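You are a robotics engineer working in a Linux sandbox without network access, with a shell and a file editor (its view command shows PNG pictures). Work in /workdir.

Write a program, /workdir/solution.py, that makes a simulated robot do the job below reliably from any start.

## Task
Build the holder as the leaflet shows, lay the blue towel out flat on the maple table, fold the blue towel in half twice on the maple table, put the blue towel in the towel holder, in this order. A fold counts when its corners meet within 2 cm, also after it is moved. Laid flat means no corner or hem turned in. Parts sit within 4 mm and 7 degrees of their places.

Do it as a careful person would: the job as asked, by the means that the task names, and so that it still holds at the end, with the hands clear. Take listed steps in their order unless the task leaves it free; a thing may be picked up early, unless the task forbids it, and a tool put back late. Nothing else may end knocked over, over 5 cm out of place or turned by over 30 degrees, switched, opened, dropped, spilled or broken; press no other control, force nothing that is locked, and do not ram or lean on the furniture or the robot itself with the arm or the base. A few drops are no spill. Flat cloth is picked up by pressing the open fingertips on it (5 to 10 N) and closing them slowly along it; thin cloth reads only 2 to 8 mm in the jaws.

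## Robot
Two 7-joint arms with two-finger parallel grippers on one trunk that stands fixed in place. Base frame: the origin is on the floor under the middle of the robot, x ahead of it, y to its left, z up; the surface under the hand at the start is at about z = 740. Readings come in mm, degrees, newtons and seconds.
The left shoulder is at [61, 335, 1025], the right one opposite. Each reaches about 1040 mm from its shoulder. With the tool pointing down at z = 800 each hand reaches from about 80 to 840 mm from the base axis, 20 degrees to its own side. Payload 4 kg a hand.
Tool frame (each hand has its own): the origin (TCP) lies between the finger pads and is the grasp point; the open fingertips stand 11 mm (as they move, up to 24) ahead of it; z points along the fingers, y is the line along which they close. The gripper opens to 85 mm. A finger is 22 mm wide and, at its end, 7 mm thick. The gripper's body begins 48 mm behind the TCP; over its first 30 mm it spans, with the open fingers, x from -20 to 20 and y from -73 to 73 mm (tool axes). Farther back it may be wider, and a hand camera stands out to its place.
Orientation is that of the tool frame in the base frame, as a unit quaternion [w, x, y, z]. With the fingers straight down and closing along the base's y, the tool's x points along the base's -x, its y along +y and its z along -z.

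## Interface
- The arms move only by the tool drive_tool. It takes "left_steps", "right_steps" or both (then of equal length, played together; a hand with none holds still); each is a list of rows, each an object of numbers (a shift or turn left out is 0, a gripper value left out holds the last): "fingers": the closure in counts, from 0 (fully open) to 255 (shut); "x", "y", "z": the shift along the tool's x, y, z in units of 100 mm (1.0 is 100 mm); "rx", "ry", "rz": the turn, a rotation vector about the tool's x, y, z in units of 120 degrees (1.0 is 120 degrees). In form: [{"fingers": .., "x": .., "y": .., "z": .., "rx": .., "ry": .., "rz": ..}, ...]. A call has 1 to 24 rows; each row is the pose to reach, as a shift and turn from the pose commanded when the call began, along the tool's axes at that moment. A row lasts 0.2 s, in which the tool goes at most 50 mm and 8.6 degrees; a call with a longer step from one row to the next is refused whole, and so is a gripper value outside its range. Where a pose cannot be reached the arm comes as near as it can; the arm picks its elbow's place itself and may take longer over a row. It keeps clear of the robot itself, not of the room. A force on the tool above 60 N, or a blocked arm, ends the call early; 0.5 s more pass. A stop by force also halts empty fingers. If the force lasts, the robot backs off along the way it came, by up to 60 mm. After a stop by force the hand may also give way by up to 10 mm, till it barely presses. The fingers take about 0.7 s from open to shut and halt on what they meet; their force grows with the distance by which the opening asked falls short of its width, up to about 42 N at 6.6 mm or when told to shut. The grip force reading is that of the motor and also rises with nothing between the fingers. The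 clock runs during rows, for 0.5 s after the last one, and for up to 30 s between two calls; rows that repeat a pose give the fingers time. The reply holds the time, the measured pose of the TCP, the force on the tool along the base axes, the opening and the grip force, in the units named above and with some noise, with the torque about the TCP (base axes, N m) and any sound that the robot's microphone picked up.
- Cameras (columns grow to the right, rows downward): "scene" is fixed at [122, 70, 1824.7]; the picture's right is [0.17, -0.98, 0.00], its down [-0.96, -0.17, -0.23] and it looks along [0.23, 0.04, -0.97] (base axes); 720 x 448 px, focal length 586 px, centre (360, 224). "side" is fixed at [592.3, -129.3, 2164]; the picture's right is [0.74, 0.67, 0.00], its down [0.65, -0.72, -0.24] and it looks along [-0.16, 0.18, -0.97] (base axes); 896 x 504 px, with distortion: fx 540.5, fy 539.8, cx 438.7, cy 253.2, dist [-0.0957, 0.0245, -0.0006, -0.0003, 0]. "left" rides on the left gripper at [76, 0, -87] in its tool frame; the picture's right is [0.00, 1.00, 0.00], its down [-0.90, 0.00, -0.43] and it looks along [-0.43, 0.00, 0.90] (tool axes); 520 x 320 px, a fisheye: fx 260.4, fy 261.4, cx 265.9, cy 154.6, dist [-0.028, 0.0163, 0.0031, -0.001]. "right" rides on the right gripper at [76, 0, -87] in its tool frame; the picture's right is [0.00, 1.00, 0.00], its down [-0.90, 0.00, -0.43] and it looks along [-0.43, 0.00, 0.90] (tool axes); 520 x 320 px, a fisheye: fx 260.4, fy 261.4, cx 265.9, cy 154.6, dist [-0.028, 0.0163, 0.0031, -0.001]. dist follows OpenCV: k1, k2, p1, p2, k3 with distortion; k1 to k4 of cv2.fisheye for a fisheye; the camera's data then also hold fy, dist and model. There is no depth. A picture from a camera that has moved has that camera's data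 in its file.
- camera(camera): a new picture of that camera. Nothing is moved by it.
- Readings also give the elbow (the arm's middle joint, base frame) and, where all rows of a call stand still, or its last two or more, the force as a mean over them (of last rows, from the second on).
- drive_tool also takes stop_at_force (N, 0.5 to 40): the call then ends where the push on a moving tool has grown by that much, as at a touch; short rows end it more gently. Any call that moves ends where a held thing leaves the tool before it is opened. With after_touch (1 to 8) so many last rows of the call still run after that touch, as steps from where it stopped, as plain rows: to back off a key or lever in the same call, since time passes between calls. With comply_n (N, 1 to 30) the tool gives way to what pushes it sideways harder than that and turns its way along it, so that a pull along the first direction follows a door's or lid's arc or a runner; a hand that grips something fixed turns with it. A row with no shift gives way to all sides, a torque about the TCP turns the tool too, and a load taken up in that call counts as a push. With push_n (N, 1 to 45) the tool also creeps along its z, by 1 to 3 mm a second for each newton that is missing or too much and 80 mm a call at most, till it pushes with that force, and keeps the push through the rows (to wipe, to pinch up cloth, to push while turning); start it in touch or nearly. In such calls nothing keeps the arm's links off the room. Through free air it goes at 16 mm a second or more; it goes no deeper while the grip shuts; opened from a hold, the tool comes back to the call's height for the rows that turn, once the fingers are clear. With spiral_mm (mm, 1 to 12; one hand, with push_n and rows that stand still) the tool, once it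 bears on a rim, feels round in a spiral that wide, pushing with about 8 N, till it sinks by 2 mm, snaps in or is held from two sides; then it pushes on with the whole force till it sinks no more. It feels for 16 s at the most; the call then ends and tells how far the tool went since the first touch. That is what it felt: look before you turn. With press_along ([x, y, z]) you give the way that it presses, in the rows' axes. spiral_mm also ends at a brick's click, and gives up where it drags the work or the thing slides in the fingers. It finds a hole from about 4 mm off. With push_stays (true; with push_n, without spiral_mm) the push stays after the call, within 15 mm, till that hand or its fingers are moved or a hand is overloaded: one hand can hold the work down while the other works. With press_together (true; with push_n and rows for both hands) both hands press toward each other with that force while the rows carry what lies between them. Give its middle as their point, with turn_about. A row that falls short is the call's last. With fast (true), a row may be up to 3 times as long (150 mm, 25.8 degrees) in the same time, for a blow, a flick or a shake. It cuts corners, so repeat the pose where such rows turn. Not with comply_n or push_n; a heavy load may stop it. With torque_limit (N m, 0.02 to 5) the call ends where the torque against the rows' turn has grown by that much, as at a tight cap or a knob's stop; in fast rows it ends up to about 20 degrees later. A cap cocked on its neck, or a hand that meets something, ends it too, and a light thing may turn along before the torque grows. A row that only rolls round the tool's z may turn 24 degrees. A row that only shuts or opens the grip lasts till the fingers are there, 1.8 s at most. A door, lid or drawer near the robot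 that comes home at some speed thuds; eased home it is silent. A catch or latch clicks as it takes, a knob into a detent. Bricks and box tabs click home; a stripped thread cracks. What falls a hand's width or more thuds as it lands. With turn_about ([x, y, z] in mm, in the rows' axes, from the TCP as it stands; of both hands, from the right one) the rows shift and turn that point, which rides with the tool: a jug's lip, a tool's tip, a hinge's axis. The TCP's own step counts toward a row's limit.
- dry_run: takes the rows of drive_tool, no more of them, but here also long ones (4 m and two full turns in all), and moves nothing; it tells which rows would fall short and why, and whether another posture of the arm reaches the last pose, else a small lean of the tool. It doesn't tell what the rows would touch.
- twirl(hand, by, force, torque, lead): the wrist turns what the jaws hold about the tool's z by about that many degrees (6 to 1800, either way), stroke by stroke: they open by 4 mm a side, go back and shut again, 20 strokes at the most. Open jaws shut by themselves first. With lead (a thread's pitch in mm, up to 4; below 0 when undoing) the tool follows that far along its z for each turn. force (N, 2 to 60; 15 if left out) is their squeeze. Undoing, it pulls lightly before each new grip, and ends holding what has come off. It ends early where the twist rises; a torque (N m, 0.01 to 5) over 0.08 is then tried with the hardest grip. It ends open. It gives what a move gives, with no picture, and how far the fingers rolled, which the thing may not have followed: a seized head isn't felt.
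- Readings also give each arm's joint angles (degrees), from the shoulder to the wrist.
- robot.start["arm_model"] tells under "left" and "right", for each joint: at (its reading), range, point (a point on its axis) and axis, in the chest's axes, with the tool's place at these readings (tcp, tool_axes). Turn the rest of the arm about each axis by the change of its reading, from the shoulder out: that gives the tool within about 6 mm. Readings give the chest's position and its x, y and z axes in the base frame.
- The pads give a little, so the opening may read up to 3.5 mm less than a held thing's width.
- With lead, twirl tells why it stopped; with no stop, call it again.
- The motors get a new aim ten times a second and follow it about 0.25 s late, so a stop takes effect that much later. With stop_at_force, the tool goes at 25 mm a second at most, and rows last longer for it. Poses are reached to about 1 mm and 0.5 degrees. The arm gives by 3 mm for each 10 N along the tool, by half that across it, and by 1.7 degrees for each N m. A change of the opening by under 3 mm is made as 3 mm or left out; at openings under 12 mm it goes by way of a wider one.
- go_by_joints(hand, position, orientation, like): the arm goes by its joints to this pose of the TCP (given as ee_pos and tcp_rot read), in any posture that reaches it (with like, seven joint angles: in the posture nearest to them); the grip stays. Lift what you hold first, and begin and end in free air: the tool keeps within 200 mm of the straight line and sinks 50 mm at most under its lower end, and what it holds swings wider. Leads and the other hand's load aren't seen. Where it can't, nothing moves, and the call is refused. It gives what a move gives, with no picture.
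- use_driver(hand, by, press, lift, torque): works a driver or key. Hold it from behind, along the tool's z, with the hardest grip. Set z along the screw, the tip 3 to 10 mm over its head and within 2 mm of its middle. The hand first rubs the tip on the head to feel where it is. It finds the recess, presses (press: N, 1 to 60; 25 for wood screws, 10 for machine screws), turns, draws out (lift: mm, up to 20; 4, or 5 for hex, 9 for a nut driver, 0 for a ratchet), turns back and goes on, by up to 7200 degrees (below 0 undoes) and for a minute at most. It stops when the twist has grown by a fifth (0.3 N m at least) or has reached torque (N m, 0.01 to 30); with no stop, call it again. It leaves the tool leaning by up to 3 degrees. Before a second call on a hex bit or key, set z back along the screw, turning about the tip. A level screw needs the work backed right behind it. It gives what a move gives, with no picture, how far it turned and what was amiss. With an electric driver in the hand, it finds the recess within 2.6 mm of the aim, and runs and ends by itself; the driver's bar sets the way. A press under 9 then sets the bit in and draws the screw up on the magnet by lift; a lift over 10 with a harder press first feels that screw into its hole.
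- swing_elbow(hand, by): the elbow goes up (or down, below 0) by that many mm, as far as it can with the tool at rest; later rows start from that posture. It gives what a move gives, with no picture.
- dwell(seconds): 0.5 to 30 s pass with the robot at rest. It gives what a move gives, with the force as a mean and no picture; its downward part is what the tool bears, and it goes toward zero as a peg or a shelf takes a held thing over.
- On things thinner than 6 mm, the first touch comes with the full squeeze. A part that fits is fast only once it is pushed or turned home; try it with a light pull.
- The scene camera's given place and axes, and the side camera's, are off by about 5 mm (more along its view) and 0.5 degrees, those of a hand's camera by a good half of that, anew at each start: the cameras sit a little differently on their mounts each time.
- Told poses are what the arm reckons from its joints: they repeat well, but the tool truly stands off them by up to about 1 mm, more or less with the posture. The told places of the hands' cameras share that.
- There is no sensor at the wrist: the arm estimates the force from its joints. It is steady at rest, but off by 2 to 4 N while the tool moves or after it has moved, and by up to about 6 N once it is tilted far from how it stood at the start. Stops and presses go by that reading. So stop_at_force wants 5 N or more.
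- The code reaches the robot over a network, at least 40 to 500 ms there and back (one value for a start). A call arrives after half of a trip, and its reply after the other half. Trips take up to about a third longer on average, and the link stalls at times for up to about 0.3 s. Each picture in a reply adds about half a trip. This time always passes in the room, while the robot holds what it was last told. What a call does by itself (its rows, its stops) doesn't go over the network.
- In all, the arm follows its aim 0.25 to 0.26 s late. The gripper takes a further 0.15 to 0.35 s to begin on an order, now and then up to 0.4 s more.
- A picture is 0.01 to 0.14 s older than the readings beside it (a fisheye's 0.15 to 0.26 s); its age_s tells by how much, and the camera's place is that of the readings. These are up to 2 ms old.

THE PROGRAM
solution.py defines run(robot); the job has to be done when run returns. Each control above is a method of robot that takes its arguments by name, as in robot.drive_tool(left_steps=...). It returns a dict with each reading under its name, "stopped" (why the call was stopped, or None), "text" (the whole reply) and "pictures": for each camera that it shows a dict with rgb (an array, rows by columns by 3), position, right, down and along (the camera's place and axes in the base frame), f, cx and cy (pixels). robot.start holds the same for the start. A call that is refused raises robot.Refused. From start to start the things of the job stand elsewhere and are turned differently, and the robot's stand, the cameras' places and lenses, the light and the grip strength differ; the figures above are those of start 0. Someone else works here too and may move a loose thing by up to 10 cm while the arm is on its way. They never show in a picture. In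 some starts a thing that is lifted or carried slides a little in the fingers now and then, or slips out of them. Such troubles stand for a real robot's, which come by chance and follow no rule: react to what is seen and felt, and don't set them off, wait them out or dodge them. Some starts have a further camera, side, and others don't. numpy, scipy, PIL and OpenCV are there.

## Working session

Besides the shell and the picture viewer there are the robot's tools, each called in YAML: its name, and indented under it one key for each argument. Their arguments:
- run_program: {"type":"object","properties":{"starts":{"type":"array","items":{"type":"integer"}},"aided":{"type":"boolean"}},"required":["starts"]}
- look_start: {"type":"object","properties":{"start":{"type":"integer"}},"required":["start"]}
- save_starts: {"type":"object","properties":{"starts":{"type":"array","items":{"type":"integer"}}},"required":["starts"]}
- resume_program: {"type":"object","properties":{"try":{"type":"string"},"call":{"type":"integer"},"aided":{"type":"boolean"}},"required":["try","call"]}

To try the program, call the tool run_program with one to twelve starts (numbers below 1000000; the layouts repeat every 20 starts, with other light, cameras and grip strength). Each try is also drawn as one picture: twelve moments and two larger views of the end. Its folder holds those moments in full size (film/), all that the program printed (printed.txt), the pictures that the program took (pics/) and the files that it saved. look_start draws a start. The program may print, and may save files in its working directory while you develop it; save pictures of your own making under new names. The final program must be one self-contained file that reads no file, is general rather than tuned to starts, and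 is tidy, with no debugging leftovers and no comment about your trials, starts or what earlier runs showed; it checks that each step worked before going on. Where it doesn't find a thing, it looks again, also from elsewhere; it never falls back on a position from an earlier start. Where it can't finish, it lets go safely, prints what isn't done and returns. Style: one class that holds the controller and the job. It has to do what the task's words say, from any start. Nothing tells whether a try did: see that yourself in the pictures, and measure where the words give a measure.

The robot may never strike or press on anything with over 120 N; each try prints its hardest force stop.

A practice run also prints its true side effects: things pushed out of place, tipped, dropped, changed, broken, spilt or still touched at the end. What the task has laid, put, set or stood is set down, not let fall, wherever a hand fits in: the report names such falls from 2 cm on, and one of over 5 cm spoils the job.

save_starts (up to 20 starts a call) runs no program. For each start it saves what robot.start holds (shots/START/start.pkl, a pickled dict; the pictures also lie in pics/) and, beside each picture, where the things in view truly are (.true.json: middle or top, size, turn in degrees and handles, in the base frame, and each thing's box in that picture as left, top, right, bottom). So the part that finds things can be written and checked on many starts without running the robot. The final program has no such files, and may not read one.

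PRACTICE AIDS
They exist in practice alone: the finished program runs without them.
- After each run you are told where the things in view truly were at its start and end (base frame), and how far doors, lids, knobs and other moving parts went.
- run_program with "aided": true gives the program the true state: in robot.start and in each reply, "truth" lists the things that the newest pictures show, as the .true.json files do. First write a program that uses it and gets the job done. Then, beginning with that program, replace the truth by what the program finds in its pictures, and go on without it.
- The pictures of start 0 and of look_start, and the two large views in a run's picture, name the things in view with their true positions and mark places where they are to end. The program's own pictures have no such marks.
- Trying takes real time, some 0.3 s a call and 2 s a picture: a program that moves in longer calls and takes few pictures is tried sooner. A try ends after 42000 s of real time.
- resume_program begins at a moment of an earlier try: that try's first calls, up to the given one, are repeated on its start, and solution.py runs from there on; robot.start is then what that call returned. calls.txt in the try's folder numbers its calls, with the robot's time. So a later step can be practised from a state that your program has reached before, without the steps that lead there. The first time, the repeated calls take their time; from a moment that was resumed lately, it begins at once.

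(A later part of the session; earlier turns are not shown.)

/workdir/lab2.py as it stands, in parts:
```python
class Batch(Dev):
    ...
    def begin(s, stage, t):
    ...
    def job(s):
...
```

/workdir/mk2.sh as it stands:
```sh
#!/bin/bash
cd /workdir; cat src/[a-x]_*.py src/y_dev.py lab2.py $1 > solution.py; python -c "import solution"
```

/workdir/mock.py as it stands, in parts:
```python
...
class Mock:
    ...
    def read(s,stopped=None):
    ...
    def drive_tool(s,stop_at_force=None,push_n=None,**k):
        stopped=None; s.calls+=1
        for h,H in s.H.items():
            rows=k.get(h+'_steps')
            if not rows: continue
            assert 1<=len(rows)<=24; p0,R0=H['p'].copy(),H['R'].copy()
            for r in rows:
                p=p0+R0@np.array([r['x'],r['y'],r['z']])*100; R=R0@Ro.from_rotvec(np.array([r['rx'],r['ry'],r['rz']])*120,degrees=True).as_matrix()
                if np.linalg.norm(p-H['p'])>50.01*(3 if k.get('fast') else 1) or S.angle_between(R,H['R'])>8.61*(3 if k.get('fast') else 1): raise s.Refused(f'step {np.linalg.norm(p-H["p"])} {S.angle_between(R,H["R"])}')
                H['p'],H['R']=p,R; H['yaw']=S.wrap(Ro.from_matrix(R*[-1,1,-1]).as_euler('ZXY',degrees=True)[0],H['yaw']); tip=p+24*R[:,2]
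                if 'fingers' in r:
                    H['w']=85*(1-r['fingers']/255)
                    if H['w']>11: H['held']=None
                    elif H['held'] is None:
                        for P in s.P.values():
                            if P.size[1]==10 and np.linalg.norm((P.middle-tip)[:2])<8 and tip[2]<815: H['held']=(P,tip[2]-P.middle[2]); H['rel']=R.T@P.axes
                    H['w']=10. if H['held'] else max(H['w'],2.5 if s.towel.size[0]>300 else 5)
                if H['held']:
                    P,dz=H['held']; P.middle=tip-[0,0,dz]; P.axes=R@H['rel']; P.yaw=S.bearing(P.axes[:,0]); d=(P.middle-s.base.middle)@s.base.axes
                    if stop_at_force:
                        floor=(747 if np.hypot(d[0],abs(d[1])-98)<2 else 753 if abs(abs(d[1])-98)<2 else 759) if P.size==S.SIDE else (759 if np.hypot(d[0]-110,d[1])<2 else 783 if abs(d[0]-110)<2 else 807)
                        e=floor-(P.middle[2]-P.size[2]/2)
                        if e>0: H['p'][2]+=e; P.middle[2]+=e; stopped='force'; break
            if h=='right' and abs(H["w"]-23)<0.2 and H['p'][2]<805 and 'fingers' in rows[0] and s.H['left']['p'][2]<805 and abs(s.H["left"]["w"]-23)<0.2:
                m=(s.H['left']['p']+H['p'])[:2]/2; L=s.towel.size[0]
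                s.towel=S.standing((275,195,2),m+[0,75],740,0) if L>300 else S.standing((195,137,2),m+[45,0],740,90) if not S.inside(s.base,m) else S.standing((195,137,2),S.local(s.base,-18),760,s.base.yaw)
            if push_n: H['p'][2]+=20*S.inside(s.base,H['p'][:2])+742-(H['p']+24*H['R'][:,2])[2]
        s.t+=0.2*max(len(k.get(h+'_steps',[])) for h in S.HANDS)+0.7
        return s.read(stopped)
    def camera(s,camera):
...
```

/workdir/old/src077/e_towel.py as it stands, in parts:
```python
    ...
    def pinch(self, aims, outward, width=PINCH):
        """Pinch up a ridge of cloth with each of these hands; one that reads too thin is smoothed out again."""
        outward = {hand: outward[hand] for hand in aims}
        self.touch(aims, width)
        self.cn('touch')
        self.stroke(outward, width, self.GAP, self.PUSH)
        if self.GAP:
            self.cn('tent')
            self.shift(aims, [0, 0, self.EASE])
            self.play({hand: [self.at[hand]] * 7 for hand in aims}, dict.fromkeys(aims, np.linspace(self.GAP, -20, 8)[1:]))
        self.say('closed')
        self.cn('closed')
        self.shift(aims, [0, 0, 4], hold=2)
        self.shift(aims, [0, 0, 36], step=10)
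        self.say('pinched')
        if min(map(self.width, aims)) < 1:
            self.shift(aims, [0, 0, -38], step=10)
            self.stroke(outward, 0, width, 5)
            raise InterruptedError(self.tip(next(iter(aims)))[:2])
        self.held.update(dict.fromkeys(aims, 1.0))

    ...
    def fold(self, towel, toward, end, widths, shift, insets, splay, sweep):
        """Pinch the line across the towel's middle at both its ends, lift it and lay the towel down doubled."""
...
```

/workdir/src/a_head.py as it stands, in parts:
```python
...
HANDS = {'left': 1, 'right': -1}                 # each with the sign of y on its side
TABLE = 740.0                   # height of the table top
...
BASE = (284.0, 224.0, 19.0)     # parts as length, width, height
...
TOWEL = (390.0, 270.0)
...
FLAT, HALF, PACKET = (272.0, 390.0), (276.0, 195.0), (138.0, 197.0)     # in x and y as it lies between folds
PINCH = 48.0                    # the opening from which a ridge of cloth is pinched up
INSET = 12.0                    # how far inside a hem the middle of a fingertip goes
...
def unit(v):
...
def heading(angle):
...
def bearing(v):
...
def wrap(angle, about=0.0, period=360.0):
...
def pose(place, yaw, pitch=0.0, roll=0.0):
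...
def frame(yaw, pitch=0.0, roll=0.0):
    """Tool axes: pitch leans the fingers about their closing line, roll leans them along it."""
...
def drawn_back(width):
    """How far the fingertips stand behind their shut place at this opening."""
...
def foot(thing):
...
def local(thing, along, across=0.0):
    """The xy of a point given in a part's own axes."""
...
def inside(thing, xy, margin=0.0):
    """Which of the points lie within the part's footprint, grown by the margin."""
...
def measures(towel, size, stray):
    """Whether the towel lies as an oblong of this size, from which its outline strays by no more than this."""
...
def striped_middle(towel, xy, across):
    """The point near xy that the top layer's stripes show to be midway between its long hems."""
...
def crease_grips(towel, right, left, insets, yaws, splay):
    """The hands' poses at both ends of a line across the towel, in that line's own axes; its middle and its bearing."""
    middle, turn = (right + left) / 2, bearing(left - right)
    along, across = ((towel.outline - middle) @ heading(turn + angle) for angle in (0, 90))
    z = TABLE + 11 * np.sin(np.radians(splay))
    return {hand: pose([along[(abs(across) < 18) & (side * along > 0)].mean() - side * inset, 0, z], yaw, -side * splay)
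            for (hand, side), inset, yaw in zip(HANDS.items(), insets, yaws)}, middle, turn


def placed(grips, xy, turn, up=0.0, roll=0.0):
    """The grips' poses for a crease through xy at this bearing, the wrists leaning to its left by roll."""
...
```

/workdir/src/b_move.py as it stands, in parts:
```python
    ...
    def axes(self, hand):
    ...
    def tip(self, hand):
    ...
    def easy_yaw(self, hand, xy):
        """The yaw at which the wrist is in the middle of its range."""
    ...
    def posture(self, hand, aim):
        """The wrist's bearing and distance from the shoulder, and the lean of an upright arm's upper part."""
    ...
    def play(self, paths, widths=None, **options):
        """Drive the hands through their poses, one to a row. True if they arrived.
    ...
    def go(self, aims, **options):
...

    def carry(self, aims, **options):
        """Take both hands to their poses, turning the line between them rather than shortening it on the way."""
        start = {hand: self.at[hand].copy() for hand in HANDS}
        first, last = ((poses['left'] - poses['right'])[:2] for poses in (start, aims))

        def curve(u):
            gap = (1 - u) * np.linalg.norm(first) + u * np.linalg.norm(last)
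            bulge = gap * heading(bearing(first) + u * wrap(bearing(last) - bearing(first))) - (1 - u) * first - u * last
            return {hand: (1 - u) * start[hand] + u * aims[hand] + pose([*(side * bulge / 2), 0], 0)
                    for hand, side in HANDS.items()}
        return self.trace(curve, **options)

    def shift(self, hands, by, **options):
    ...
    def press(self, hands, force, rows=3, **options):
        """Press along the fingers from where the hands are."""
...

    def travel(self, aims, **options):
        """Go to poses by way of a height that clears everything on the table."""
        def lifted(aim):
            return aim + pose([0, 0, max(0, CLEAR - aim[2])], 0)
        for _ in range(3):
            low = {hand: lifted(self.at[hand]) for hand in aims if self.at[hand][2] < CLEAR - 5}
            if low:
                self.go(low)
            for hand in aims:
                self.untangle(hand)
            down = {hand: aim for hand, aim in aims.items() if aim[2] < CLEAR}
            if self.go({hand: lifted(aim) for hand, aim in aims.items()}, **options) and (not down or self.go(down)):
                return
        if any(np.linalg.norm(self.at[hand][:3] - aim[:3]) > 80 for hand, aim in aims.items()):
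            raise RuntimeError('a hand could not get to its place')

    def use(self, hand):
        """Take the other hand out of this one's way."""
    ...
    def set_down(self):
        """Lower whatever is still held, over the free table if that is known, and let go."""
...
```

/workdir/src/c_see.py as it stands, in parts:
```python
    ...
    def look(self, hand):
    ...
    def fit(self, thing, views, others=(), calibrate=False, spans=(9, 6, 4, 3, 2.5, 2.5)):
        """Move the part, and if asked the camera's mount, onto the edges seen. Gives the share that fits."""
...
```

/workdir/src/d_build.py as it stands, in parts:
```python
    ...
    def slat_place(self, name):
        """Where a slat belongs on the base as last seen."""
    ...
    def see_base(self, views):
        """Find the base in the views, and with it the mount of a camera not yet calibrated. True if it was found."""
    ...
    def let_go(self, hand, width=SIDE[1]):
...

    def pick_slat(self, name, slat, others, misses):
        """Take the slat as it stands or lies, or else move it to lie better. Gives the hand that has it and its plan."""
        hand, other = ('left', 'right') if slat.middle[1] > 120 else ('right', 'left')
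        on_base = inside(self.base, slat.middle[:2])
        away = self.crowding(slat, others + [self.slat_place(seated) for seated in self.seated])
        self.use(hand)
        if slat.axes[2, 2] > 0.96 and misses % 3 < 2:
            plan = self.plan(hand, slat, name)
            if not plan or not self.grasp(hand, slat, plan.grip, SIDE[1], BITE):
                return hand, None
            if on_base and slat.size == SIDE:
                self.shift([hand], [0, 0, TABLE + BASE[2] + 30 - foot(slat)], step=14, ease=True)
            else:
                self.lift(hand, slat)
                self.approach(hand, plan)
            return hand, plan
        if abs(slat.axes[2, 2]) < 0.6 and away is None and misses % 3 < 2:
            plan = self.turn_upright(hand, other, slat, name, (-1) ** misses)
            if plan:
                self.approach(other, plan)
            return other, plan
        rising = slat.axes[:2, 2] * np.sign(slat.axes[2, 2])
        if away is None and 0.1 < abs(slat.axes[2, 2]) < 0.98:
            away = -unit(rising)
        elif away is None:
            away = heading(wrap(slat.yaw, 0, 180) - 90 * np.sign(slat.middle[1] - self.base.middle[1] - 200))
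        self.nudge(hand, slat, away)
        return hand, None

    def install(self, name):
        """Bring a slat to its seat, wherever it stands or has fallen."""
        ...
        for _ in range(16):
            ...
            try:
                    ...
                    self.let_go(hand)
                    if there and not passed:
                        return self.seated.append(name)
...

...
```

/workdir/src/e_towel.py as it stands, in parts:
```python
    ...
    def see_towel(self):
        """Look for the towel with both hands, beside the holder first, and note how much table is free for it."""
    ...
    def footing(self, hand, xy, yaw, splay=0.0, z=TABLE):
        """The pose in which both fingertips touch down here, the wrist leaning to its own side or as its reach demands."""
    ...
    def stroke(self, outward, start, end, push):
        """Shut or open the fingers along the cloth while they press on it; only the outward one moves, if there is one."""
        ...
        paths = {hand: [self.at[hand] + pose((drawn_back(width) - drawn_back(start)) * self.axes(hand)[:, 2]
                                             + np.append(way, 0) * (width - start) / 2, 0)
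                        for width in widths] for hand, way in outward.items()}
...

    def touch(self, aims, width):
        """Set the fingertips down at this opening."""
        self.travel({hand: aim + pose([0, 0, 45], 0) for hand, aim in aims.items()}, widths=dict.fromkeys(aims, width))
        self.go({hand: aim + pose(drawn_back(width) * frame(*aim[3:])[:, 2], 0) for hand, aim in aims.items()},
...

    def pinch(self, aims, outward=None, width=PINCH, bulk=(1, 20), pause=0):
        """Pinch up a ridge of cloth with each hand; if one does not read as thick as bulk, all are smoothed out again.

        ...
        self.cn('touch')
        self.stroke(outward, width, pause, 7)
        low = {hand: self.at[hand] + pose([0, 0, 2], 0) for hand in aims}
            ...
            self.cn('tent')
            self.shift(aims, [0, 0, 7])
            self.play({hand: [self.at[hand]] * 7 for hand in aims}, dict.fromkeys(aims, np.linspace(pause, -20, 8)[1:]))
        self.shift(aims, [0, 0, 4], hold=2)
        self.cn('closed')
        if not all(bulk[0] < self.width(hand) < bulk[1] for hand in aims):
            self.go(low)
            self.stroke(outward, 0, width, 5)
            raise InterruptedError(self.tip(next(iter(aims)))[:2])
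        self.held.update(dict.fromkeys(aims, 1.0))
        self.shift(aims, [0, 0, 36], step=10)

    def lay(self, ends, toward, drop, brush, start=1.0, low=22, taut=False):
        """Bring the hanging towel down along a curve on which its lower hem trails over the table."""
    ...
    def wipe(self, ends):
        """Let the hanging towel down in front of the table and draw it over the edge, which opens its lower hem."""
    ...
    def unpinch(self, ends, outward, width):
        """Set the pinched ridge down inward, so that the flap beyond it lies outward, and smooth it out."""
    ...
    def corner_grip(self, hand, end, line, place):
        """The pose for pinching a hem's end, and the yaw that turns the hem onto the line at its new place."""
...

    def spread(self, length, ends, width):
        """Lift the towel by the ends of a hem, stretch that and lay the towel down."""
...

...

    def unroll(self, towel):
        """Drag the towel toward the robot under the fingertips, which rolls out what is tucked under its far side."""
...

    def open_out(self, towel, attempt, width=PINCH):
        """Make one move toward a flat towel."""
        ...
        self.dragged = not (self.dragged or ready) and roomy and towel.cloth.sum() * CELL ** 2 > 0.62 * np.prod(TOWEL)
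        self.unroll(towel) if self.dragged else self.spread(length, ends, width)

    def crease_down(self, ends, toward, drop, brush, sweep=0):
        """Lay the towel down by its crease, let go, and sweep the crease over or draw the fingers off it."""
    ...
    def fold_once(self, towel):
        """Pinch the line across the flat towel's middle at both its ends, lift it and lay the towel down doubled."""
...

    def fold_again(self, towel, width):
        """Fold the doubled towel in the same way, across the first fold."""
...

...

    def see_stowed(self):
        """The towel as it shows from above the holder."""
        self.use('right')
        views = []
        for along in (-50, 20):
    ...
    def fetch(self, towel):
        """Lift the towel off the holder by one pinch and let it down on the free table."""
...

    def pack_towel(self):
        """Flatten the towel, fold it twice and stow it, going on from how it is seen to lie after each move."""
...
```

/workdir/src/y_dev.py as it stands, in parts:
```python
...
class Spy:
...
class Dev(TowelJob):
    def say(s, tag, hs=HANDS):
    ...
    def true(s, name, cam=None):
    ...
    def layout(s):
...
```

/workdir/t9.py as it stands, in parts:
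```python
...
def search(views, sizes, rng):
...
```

```bash
cd /workdir; for s in 281 282 286 289; do echo == $s; python - <<E
import re
T=open('runs/078_start$s/log.txt').read().split('\n#')
idx=[i for i,t in enumerate(T) if 'blocked' in t]
for i in sorted(set(j for k in idx[:1] for j in range(k-4,k+2))):
    t=T[i]; g=lambda n:re.search(n+r': (\[.*?\])',t).group(1).replace(' ','')
    print(t.split()[0],'L',g('left_ee_pos'),g('left_elbow'),g('left_joint angles'),'R',g('right_ee_pos'),(re.search(r'stopped in (.*?);',t) or [0,''])[1][:90])
E
done
```

```text
== 281
353 L [311.7,165.4,1168.3] [209.9,512.2,1374.0] [-46.9,34.7,-120.8,89.5,26.4,96.0,20.0] R [487.7,151.3,1168.6] 
354 L [311.2,-89.2,1169.5] [274.9,320.8,1387.0] [5.4,31.5,-85.1,71.9,29.0,82.9,8.3] R [489.2,-106.1,1169.6] 
355 L [311.4,-89.4,1145.2] [282.1,325.9,1383.0] [4.0,32.6,-85.7,76.5,30.2,79.0,7.1] R [489.0,-106.0,1145.0] 
356 L [309.4,281.2,888.5] [187.9,672.1,1233.9] [-67.4,61.0,-102.4,133.0,50.8,60.7,27.7] R [489.2,264.7,889.7] 
357 L [310.1,334.8,798.5] [173.1,704.8,1179.0] [-71.6,69.3,-85.9,136.4,67.2,55.9,33.4] R [489.2,320.2,795.9] row 7 (left hand): the arm was blocked (upper arm on something outside)
358 L [323.0,341.2,773.5] [184.0,706.0,1167.0] [-70.2,71.1,-80.3,134.9,71.7,53.5,33.3] R [476.0,322.2,773.8] row 6 (left hand): the arm was blocked (upper arm on something outside)
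== 282
181 L [514.8,321.8,924.4] [249.0,276.1,1397.1] [17.5,27.5,24.3,96.2,-12.6,59.0,10.7] R [516.8,-10.1,829.5] 
182 L [455.0,269.2,1079.3] [129.9,297.9,1438.9] [28.7,10.1,23.8,89.8,-3.5,77.9,-4.9] R [516.7,-10.2,829.5] 
183 L [455.4,269.4,1079.0] [131.0,297.9,1437.9] [28.6,10.2,23.9,89.8,-3.5,78.0,-4.8] R [517.0,-8.8,924.5] 
184 L [455.4,269.4,1078.9] [131.0,297.9,1437.9] [28.6,10.3,23.8,89.8,-3.5,78.0,-4.8] R [326.1,49.2,1070.5] 
187 L [368.7,94.6,962.1] [165.8,256.8,1425.9] [37.0,17.6,8.2,102.6,-11.7,63.5,29.9] R [397.5,-77.2,980.6] row 10 (right hand): the arm was blocked (hand on the other arm)
188 L [350.3,68.7,933.7] [179.0,245.0,1419.1] [37.6,20.3,3.7,104.8,-11.6,58.6,35.9] R [394.0,-119.3,962.5] row 4 (right hand): the arm was blocked
== 286
237 L [286.4,11.0,922.6] [143.2,277.1,1433.9] [35.6,13.7,-11.9,119.7,-14.1,35.9,53.9] R [513.5,2.6,922.7] 
238 L [286.1,163.2,921.6] [83.2,330.0,1445.2] [12.8,3.2,-6.7,132.9,-23.2,40.8,87.9] R [513.7,-150.0,923.4] 
239 L [456.0,296.4,1078.2] [131.8,325.9,1439.0] [7.4,9.7,3.3,89.8,-0.6,77.6,-3.9] R [513.8,-149.4,923.5] 
240 L [456.2,296.1,1077.8] [131.8,325.9,1439.0] [7.4,9.8,3.3,89.8,-0.6,77.5,-3.9] R [325.9,76.2,1068.6] 
243 L [358.2,174.8,974.8] [134.9,320.0,1439.0] [11.4,10.4,-8.5,110.1,-8.9,62.1,30.6] R [376.5,19.7,999.6] row 10 (right hand): the arm was blocked (hand on the other arm)
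244 L [341.3,155.3,948.1] [150.0,317.9,1436.0] [11.2,12.6,-11.3,113.9,-11.2,57.1,36.0] R [367.3,-18.4,984.5] row 4 (right hand): the arm was blocked (hand on the other arm)
== 289
317 L [284.8,335.9,923.4] [85.1,346.9,1445.0] [-23.8,4.0,0.6,132.1,-20.3,53.4,-52.0] R [512.1,321.1,922.2] 
318 L [285.4,488.1,922.6] [143.1,404.1,1431.0] [-38.8,15.1,11.6,118.1,-15.9,62.4,-30.2] R [513.9,172.5,921.7] 
319 L [285.4,488.1,922.6] [143.1,404.1,1431.0] [-38.8,15.1,11.6,118.1,-15.9,62.4,-30.2] R [327.6,40.6,1068.8] 
320 L [455.2,261.4,1078.9] [139.0,340.0,1438.0] [-2.9,11.1,-16.1,88.5,3.8,78.0,-13.6] R [327.7,40.5,1068.5] 
323 L [398.4,288.7,1014.4] [130.0,346.9,1438.8] [-9.1,10.0,-17.8,102.2,2.1,71.5,18.2] R [404.4,173.7,1009.0] row 8 (left hand): the arm was blocked (hand on the other arm)
324 L [384.4,297.5,997.4] [266.0,596.2,1277.9] [-50.0,53.9,-104.5,103.0,42.7,93.0,-25.2] R [418.2,201.0,1010.0] 
```

```bash
cd /workdir; cp -r src old/src_1300; python - <<'E'
import re
def sub(path,a,b,n=1):
    t=open(path).read(); assert t.count(a)>=1,(path,a); open(path,'w').write(t.replace(a,b) if n==0 else t.replace(a,b,n))
A,B,D,T='src/a_head.py','src/b_move.py','src/d_build.py','src/e_towel.py'
sub(A,"yaw, -side * splay)\n","yaw,\n                       -side * splay * heading(yaw)[0])\n")
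# two-hand travel keeps the hands apart
sub(B,'''    def carry(self, aims, **options):
        """Take both hands to their poses, turning the line between them rather than shortening it on the way."""''',
'''    def carry(self, aims, apart=0.0, **options):
        """Take both hands to their poses, turning the line between them and keeping it this long on the way."""''')
sub(B,"""            gap = (1 - u) * np.linalg.norm(first) + u * np.linalg.norm(last)
""","""            gap = (1 - u) * np.linalg.norm(first) + u * np.linalg.norm(last)
            gap += max(0, apart - gap) * min(1, 6 * u, 6 * (1 - u))
""")
sub(B,"""            if self.go({hand: lifted(aim) for hand, aim in aims.items()}, **options) and (not down or self.go(down)):
""","""            high = {hand: lifted(aim) for hand, aim in aims.items()}
            there = self.carry(high, 230, **options) if len(high) > 1 else self.go(high, **options)
            if there and (not down or self.go(down)):
""")
sub(B,'''    def travel(self''','''    def raise_elbow(self, hand):
        """Swing an elbow that has strayed to the side back over the line from the shoulder to the wrist."""
        aside = heading(self.posture(hand, self.at[hand])[0] + 90)
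        if abs((self.reading[hand + '_elbow'] - self.shoulder[hand])[:2] @ aside) > 130:
            with suppress(self.robot.Refused):
                self.reading = self.robot.swing_elbow(hand=hand, by=150)
                self.say('swung ' + hand + str(self.reading[hand + '_elbow']))

    def travel(self''')
sub(D,'''    def pick_slat(self''','''    def sits(self, hand, name):
        """Whether the slat's upper edge is felt at its proper height near both ends."""
        seat = self.slat_place(name)
        for along in (-65, 65):
            xy = local(seat, along)
            aim = self.footing(hand, xy, wrap(seat.yaw, self.at[hand][3], 180), 0, foot(seat) + seat.size[2])
            self.go({hand: aim + pose([0, 0, 20], 0)}, widths={hand: 0}, hold=2)
            self.go({hand: aim - pose([0, 0, 8], 0)}, step=3, stop_at_force=8)
            self.press([hand], 12)
            off = self.tip(hand)[2] - aim[2]
            self.say(f'top {name} {off:.1f}', [hand])
            self.shift([hand], [0, 0, 25])
            if abs(off) > 3.5:
                return False
        return True

    def pick_slat(self''')
sub(D,"if there and not passed:","if there and not passed and self.sits(hand, name):")
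sub(T,"""np.append(way, 0) * (width - start) / 2, 0)""","""np.append(way, abs(self.axes(hand)[2, 1])) * (width - start) / 2, 0)""")
sub(T,'''        """Set the fingertips down at this opening."""
''','''        """Set the fingertips down at this opening, or the lower one if the hand leans along their closing line."""
        aims = {hand: aim + pose([0, 0, (width / 2 + 7) * abs(frame(*aim[3:])[2, 1])], 0) for hand, aim in aims.items()}
''')
sub(T,"self.stroke(outward, width, pause, 7)","self.stroke(outward, width, pause, self.PUSH if pause else 7)")
sub(T,"self.shift(aims, [0, 0, 7])","self.shift(aims, [0, 0, self.EASE])")
sub(T,"""            self.play({hand: [self.at[hand]] * 7 for hand in aims}, dict.fromkeys(aims, np.linspace(pause, -20, 8)[1:]))
""","""            widths = np.arange(pause - 4, -16, -4.0)
            self.play({hand: [self.at[hand] + pose((drawn_back(max(width, 0)) - drawn_back(pause)) * self.axes(hand)[:, 2], 0)
                              for width in widths] for hand in aims}, dict.fromkeys(aims, widths))
""")
sub(T,"        if not all(bulk[0] < self.width(hand) < bulk[1] for hand in aims):","        if not all(bulk[0] < self.width(hand) < bulk[1] for hand in aims) or self.veto():")
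sub(T,"            self.stroke(outward, 0, width, 5)\n","            self.stroke(outward, 0, width + 4, 5)\n")
sub(T,"        self.shift(aims, [0, 0, 36], step=10)\n","        self.shift(aims, [0, 0, 36], step=10)\n        self.cn('lifted')\n")
t=open(T).read()
i,j=t.index("    def spread(self"),t.index("    def unroll(self")
t=t[:i]+'''    def toss(self, hand, aim, width=PINCH, pause=0):
        """Lift the towel by one pinch and let it down on the free table."""
        self.use(hand)
        self.pinch({hand: aim}, None, width, pause=pause)
        self.shift([hand], [0, 0, 370], step=20)
        self.cn('hung')
        for x, up, step in ((470, 400, 30), (350, 20, 20)):
            xy = x, self.lane[0] + 190
            self.go({hand: self.footing(hand, xy, wrap(aim[3], self.easy_yaw(hand, xy), 180), 0, TABLE + up)}, step=step, ease=True)
        self.let_go(hand, 30)

    def spread(self, length, ends, width, pause):
        """Lift the towel by the ends of a hem, stretch that and lay the towel down; by one end if two hands do not fit."""
        self.say(f'{length} ' + ' '.join(f'{c.xy} {c.score:.2f} a{bearing(c.along):.0f} i{bearing(c.into):.0f}' for c in ends.values()), [])
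        line, x, splay = (np.array([0, 1]), 400, 16) if length == TOWEL[0] else (np.array([-1, 0]), 415, 0)
        toward = np.rint(heading(bearing(line) + wrap(bearing(ends['right'].into) - bearing(ends['right'].along)) + 180))
        drop, gap = sum(TOWEL) - length - INSET, length - 92
        middle = np.array([x, np.mean(self.lane)])
        place = middle + toward * 0.45 * drop
        grips = {hand: self.corner_grip(hand, end, line, place + HANDS[hand] * line * gap / 2) for hand, end in ends.items()}
        outward = {hand: -end.along for hand, end in ends.items()}
        first, second = sorted(HANDS, key=lambda hand: -ends[hand].score)
        apart = np.linalg.norm((grips['left'][0] - grips['right'][0])[:2])
        if apart < 145:
            aim = grips[first][0]
            hand = 'left' if aim[1] > 20 else 'right'
            return self.toss(hand, self.footing(hand, aim[:2], wrap(aim[3], self.easy_yaw(hand, aim), 180)), width, pause)
        if apart < 200:
            self.use(first)
            self.pinch({first: grips[first][0]}, None, width, pause=pause)
            outward[second] = 0, 0
        self.pinch({hand: grips[hand][0] for hand in HANDS if hand not in self.held}, outward, width, pause=pause)

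        def held(xy, gap, up=0):
            return {hand: self.footing(hand, xy + side * line * gap / 2, grips[hand][1], splay) + pose([0, 0, up], 0)
                    for hand, side in HANDS.items()}
        self.carry(held(middle, min(gap, np.linalg.norm((self.at['left'] - self.at['right'])[:2])), drop + 25), step=25, ease=True)
        if not self.go(held(middle, gap, drop + 25), step=5, stop_at_force=6):
            gap = (self.at['left'] - self.at['right'])[:2] @ line - 4
        self.say(f'gap {gap:.0f}')
        self.raise_elbow('left')
        aims = held(place, gap)
        if toward[0] > 0:
            self.wipe(aims)
        self.lay(aims, toward, drop, 50, 0.47 if toward[0] > 0 else 1)
        self.unpinch(aims, {hand: side * line for hand, side in HANDS.items()}, width + 6)

'''+t[j:]
t=t.replace("def open_out(self, towel, attempt, width=PINCH):","def open_out(self, towel, attempt, width=PINCH, pause=0):").replace("self.spread(length, ends, width)","self.spread(length, ends, width, pause)")
i,j=t.index("    def fold_again(self"),t.index("    def see_stowed(self")
t=t[:i]+'''    def fold_again(self, towel, width, pause):
        """Fold the doubled towel in the same way, across the first fold."""
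        a, b, c, d = towel.corners
        right, left = (striped_middle(towel, (near + far) / 2, unit(far - near)) for near, far in ((a, b), (d, c)))
        self.say(f'centre {right} {left} outline {(a + b) / 2} {(c + d) / 2}', [])
        grips, middle, turn = crease_grips(towel, right, left, (16, 15), (-180, -360), 6)
        self.pinch(placed(grips, middle, turn), None, width, (2.0, 9), pause)
        self.shift(HANDS, [0, 0, 115], step=20)
        self.cn('hung')
        self.crease_down(placed(grips, np.array([435, middle[1]]), 90, 0, -20), heading(0), 138, 35)

    def lift_packet(self, towel):
        """Pin the packet just inside its crease, push the crease up against that finger with the other, and lift it."""
        a, b, c, d = towel.corners
        grips, middle, turn = crease_grips(towel, b + 30 * unit(a - b), c + 30 * unit(d - c), (18, 17), (-360, -360), 6)
        outward, slant = heading(turn - 90), np.cos(np.radians(self.LEAN))
        self.pinch(placed(grips, middle + (30 - self.PIN + slant * PINCH / 2) * outward, turn, 0, -self.LEAN),
                   dict.fromkeys(HANDS, slant * outward), bulk=(3.0, 9))
        self.go(placed(grips, middle, turn, 165), step=20)
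        self.cn('hung')
        return grips

    def settle(self, towel):
        """Lift the packet by its crease and lay it down again, which evens its layers out."""
        grips = self.lift_packet(towel)
        self.crease_down(placed(grips, np.array([435, towel.middle[1]]), 90, 0, -20), heading(0), 138, 35)

    def stow(self, towel):
        """Lift the packet by its crease and lay it into the holder over the left wall."""
        grips = self.lift_packet(towel)
        self.shift(HANDS, [0, 0, 45])
        self.carry(placed(grips, local(self.base, -18, 140), self.base.yaw + 180, 220), step=22, ease=True, hold=1)
        seen = self.see_base([self.look('right')])
        self.say(f'base again {seen} {self.base.middle} {self.base.yaw:.1f}')
        self.cn('over')
        ends = placed(grips, local(self.base, -18, -46), self.base.yaw + 180, BASE[2])
        self.crease_down(ends, heading(self.base.yaw - 90), 140, 45, 25)

'''+t[j:]
i,j=t.index("        self.use('right')\n        self.pinch({'right': self.footing('right', xy, yaw, 0, TABLE + BASE"),t.index("    def pack_towel(self")
t=t[:i]+"        self.toss('right', self.footing('right', xy, yaw, 0, TABLE + BASE[2] * inside(self.base, xy, 20)))\n\n"+t[j:]
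open(T,'w').write(t)
E
cat > e62.py <<'E'
V2 = dict(A=(40, 22, 9, 8.2), B=(40, 14, 9, 8.2), C=(44, 22, 9, 8.2), D=(44, 14, 7, 7.0), E=(48, 24, 9, 8.2), F=(37, 18, 9, 7.7), G=(84, 24, 9, 7.7), H=(42, 26, 12, 9))
V3 = [(20, 16), (26, 17), (20, 20), (14, 16), (20, 12), (26, 21)]
class Exp(Batch):
    PUSH, EASE = 9, 8.2
    def cn(s, tag):
        if s.stage in '234' and tag in ('closed', 'hung', 'low') or s.stage + tag in ('4over', '4free'): s.note(s.stage + tag); s.now = s.lastC
        if s.stage == '2' and tag in ('tent', 'closed', 'lifted') or s.stage in '34' and tag in ('touch', 'closed'):
            s.robot.camera('left'); s.note('pic', (s.stage + tag, s.robot.n), s.robot.truth)
    def note(s, tag, extra='', T=None):
        T = T or s.robot.r.camera(camera='scene')['truth']; B = [t for t in T if t['name'] == 'blue towel']
        s.lastC = np.array(B[0]['own_corners']) if B else None; Batch.note(s, tag, extra, T)
    def veto(s):
        if s.stage != '2': return False
        s.probes -= 1
        if s.probes >= 0: return True
        if s.now is None: return False
        m = s.now[:, 0] - s.before[:, 0]
        return abs(m[2] - m[3] - m[1] + m[0]) > 8
    def pack_towel(s):
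        slack = n = r = settled = 0
        for attempt in range(60):
            if time.time() - s.robot.T > s.limit: return
            towel = s.see_towel(); T = s.true('blue towel')[0]; s.before = C = np.array(T['own_corners'])
            off = max(np.linalg.norm(C[3] - C[0]), np.linalg.norm(C[2] - C[1])); M = max(np.linalg.norm(a - b) for a in C for b in C)
            s.PUSH, s.EASE = 7, 7
            try:
                if inside(s.base, towel.outline, -15).any():
                    s.begin('F', towel); s.fetch(towel)
                elif measures(towel, FLAT, 11 + slack):
                    s.begin('1', towel); s.fold_once(towel); slack = 0
                elif measures(towel, HALF, 17) and off < 18 and T['top_z'] < 762:
                    name = 'ABCDEFGH'[(s.k + 3 * n) % 8] if s.probes > 0 else 'ABCDEF'[(s.k // 3 * 2 + s.k % 3 + n) % 6]
                    W, pause, s.PUSH, s.EASE = V2[name]; n += 1; settled = 0
                    s.begin('2', towel); s.note('var', name, s.robot.truth); s.fold_again(towel, W, pause)
                elif measures(towel, PACKET, 14) and M < 26:
                    s.LEAN, s.PIN = V3[(s.k + r) % 6]; r += 1
                    s.begin('3' if settled < 2 else '4', towel); s.note('var', (s.LEAN, s.PIN), s.robot.truth)
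                    if settled < 2: s.settle(towel); settled += 1
                    else: s.stow(towel); s.begin('5', s.see_stowed())
                else:
                    s.begin('O', towel); slack = min(slack + 3 * measures(towel, FLAT, 20), 6)
                    s.open_out(towel, attempt, *((36, 20) if s.folded and towel.cloth.sum() * 4 < 0.62 * 390 * 270 else (PINCH, 0)))
            except InterruptedError:
                s.say('SLIPPED'); s.set_down()
def run(robot):
    J = Exp(Spy(robot)); J.k = k = J.layout() % 12; J.assemble = False; J.limit = 2700; J.probes = 5 if k % 3 == 0 else 0
    open('V.txt', 'w').write('')
    J.job()
    if k == 0: raise SystemError
E
./mk2.sh e62.py; sed -i 's/s.towel=S.standing((275,195,2),m+\[0,75\],740,0) if L>300 else S.standing((195,137,2),m+\[45,0\],740,90)/s.towel=S.standing((275,195,2),m+[0,75],740,0) if L>300 else S.standing((195,137,2),m+[-55,0],740,90)/' mock.py; timeout 300 python mock.py 4 8; tail -30 /tmp/mock/say.txt | cut -c1-150
```

```text
4 t 2550 calls 1045 pics 156
8 t 2370 calls 991 pics 157    MOCK lean right -3 [ 336. -268. 1194.] 123    MOCK lean right -3 [ 336. -268. 1194.] 139    MOCK lean right -3 [ 336. -268. 1194.] 155    MOCK lean right -3 [ 336. -268. 1194.] 171    MOCK lean right -3 [ 336. -268. 1194.] 187    MOCK lean right -3 [ 336. -268. 1194.] 203    MOCK lean right -3 [ 336. -268. 1194.] 219    MOCK lean right -3 [ 336. -268. 1194.] 235
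SEE p115 stray 2 sides [201. 131. 199. 131.] mid [ 360. -273.] | open 0.27 top 750 L 0 0 S 0 0 D 0 0 [[0,0,-740],[0,0,-740],[0,0,-740],[0,0,-740]] #86
BEGIN F #869 t1795(39) 
SEE p117 stray 2 sides [201. 131. 199. 131.] mid [ 360. -273.] | open 0.27 top 750 L 0 0 S 0 0 D 0 0 [[0,0,-740],[0,0,-740],[0,0,-740],[0,0,-740]] #88
BEGIN F #887 t1834(40) 
SEE p119 stray 2 sides [201. 131. 199. 131.] mid [ 360. -273.] | open 0.27 top 750 L 0 0 S 0 0 D 0 0 [[0,0,-740],[0,0,-740],[0,0,-740],[0,0,-740]] #90
BEGIN F #905 t1872(41) 
SEE p121 stray 2 sides [201. 131. 199. 131.] mid [ 360. -273.] | open 0.27 top 750 L 0 0 S 0 0 D 0 0 [[0,0,-740],[0,0,-740],[0,0,-740],[0,0,-740]] #92
BEGIN F #923 t1911(42) 
SEE p123 stray 2 sides [201. 131. 199. 131.] mid [ 360. -273.] | open 0.27 top 750 L 0 0 S 0 0 D 0 0 [[0,0,-740],[0,0,-740],[0,0,-740],[0,0,-740]] #94
BEGIN F #941 t1950(42) 
SEE p125 stray 2 sides [201. 131. 199. 131.] mid [ 360. -273.] | open 0.27 top 750 L 0 0 S 0 0 D 0 0 [[0,0,-740],[0,0,-740],[0,0,-740],[0,0,-740]] #95
BEGIN F #959 t1989(43) 
SEE p127 stray 2 sides [201. 131. 199. 131.] mid [ 360. -273.] | open 0.27 top 750 L 0 0 S 0 0 D 0 0 [[0,0,-740],[0,0,-740],[0,0,-740],[0,0,-740]] #97
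BEGIN F #977 t2028(44) 
SEE p129 stray 2 sides [201. 131. 199. 131.] mid [ 360. -273.] | open 0.27 top 750 L 0 0 S 0 0 D 0 0 [[0,0,-740],[0,0,-740],[0,0,-740],[0,0,-740]] #99
BEGIN F #995 t2066(44) 
SEE p131 stray 2 sides [201. 131. 199. 131.] mid [ 360. -273.] | open 0.27 top 750 L 0 0 S 0 0 D 0 0 [[0,0,-740],[0,0,-740],[0,0,-740],[0,0,-740]] #10
BEGIN F #1013 t2105(45) 
SEE p133 stray 2 sides [201. 131. 199. 131.] mid [ 360. -273.] | open 0.27 top 750 L 0 0 S 0 0 D 0 0 [[0,0,-740],[0,0,-740],[0,0,-740],[0,0,-740]] #10
BEGIN F #1031 t2144(46) 
SEE p135 stray 2 sides [201. 131. 199. 131.] mid [ 360. -273.] | open 0.27 top 750 L 0 0 S 0 0 D 0 0 [[0,0,-740],[0,0,-740],[0,0,-740],[0,0,-740]] #10
BEGIN F #1049 t2183(46) 
SEE p137 stray 2 sides [201. 131. 199. 131.] mid [ 360. -273.] | open 0.27 top 750 L 0 0 S 0 0 D 0 0 [[0,0,-740],[0,0,-740],[0,0,-740],[0,0,-740]] #10
BEGIN F #1067 t2222(47) 
SEE p139 stray 2 sides [201. 131. 199. 131.] mid [ 360. -273.] | open 0.27 top 750 L 0 0 S 0 0 D 0 0 [[0,0,-740],[0,0,-740],[0,0,-740],[0,0,-740]] #10
BEGIN F #1085 t2260(48) 
SEE p141 stray 2 sides [201. 131. 199. 131.] mid [ 360. -273.] | open 0.27 top 750 L 0 0 S 0 0 D 0 0 [[0,0,-740],[0,0,-740],[0,0,-740],[0,0,-740]] #11
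BEGIN F #1103 t2299(48) 
SEE p143 stray 2 sides [201. 131. 199. 131.] mid [ 360. -273.] | open 0.27 top 750 L 0 0 S 0 0 D 0 0 [[0,0,-740],[0,0,-740],[0,0,-740],[0,0,-740]] #11
BEGIN F #1121 t2338(49) 
```

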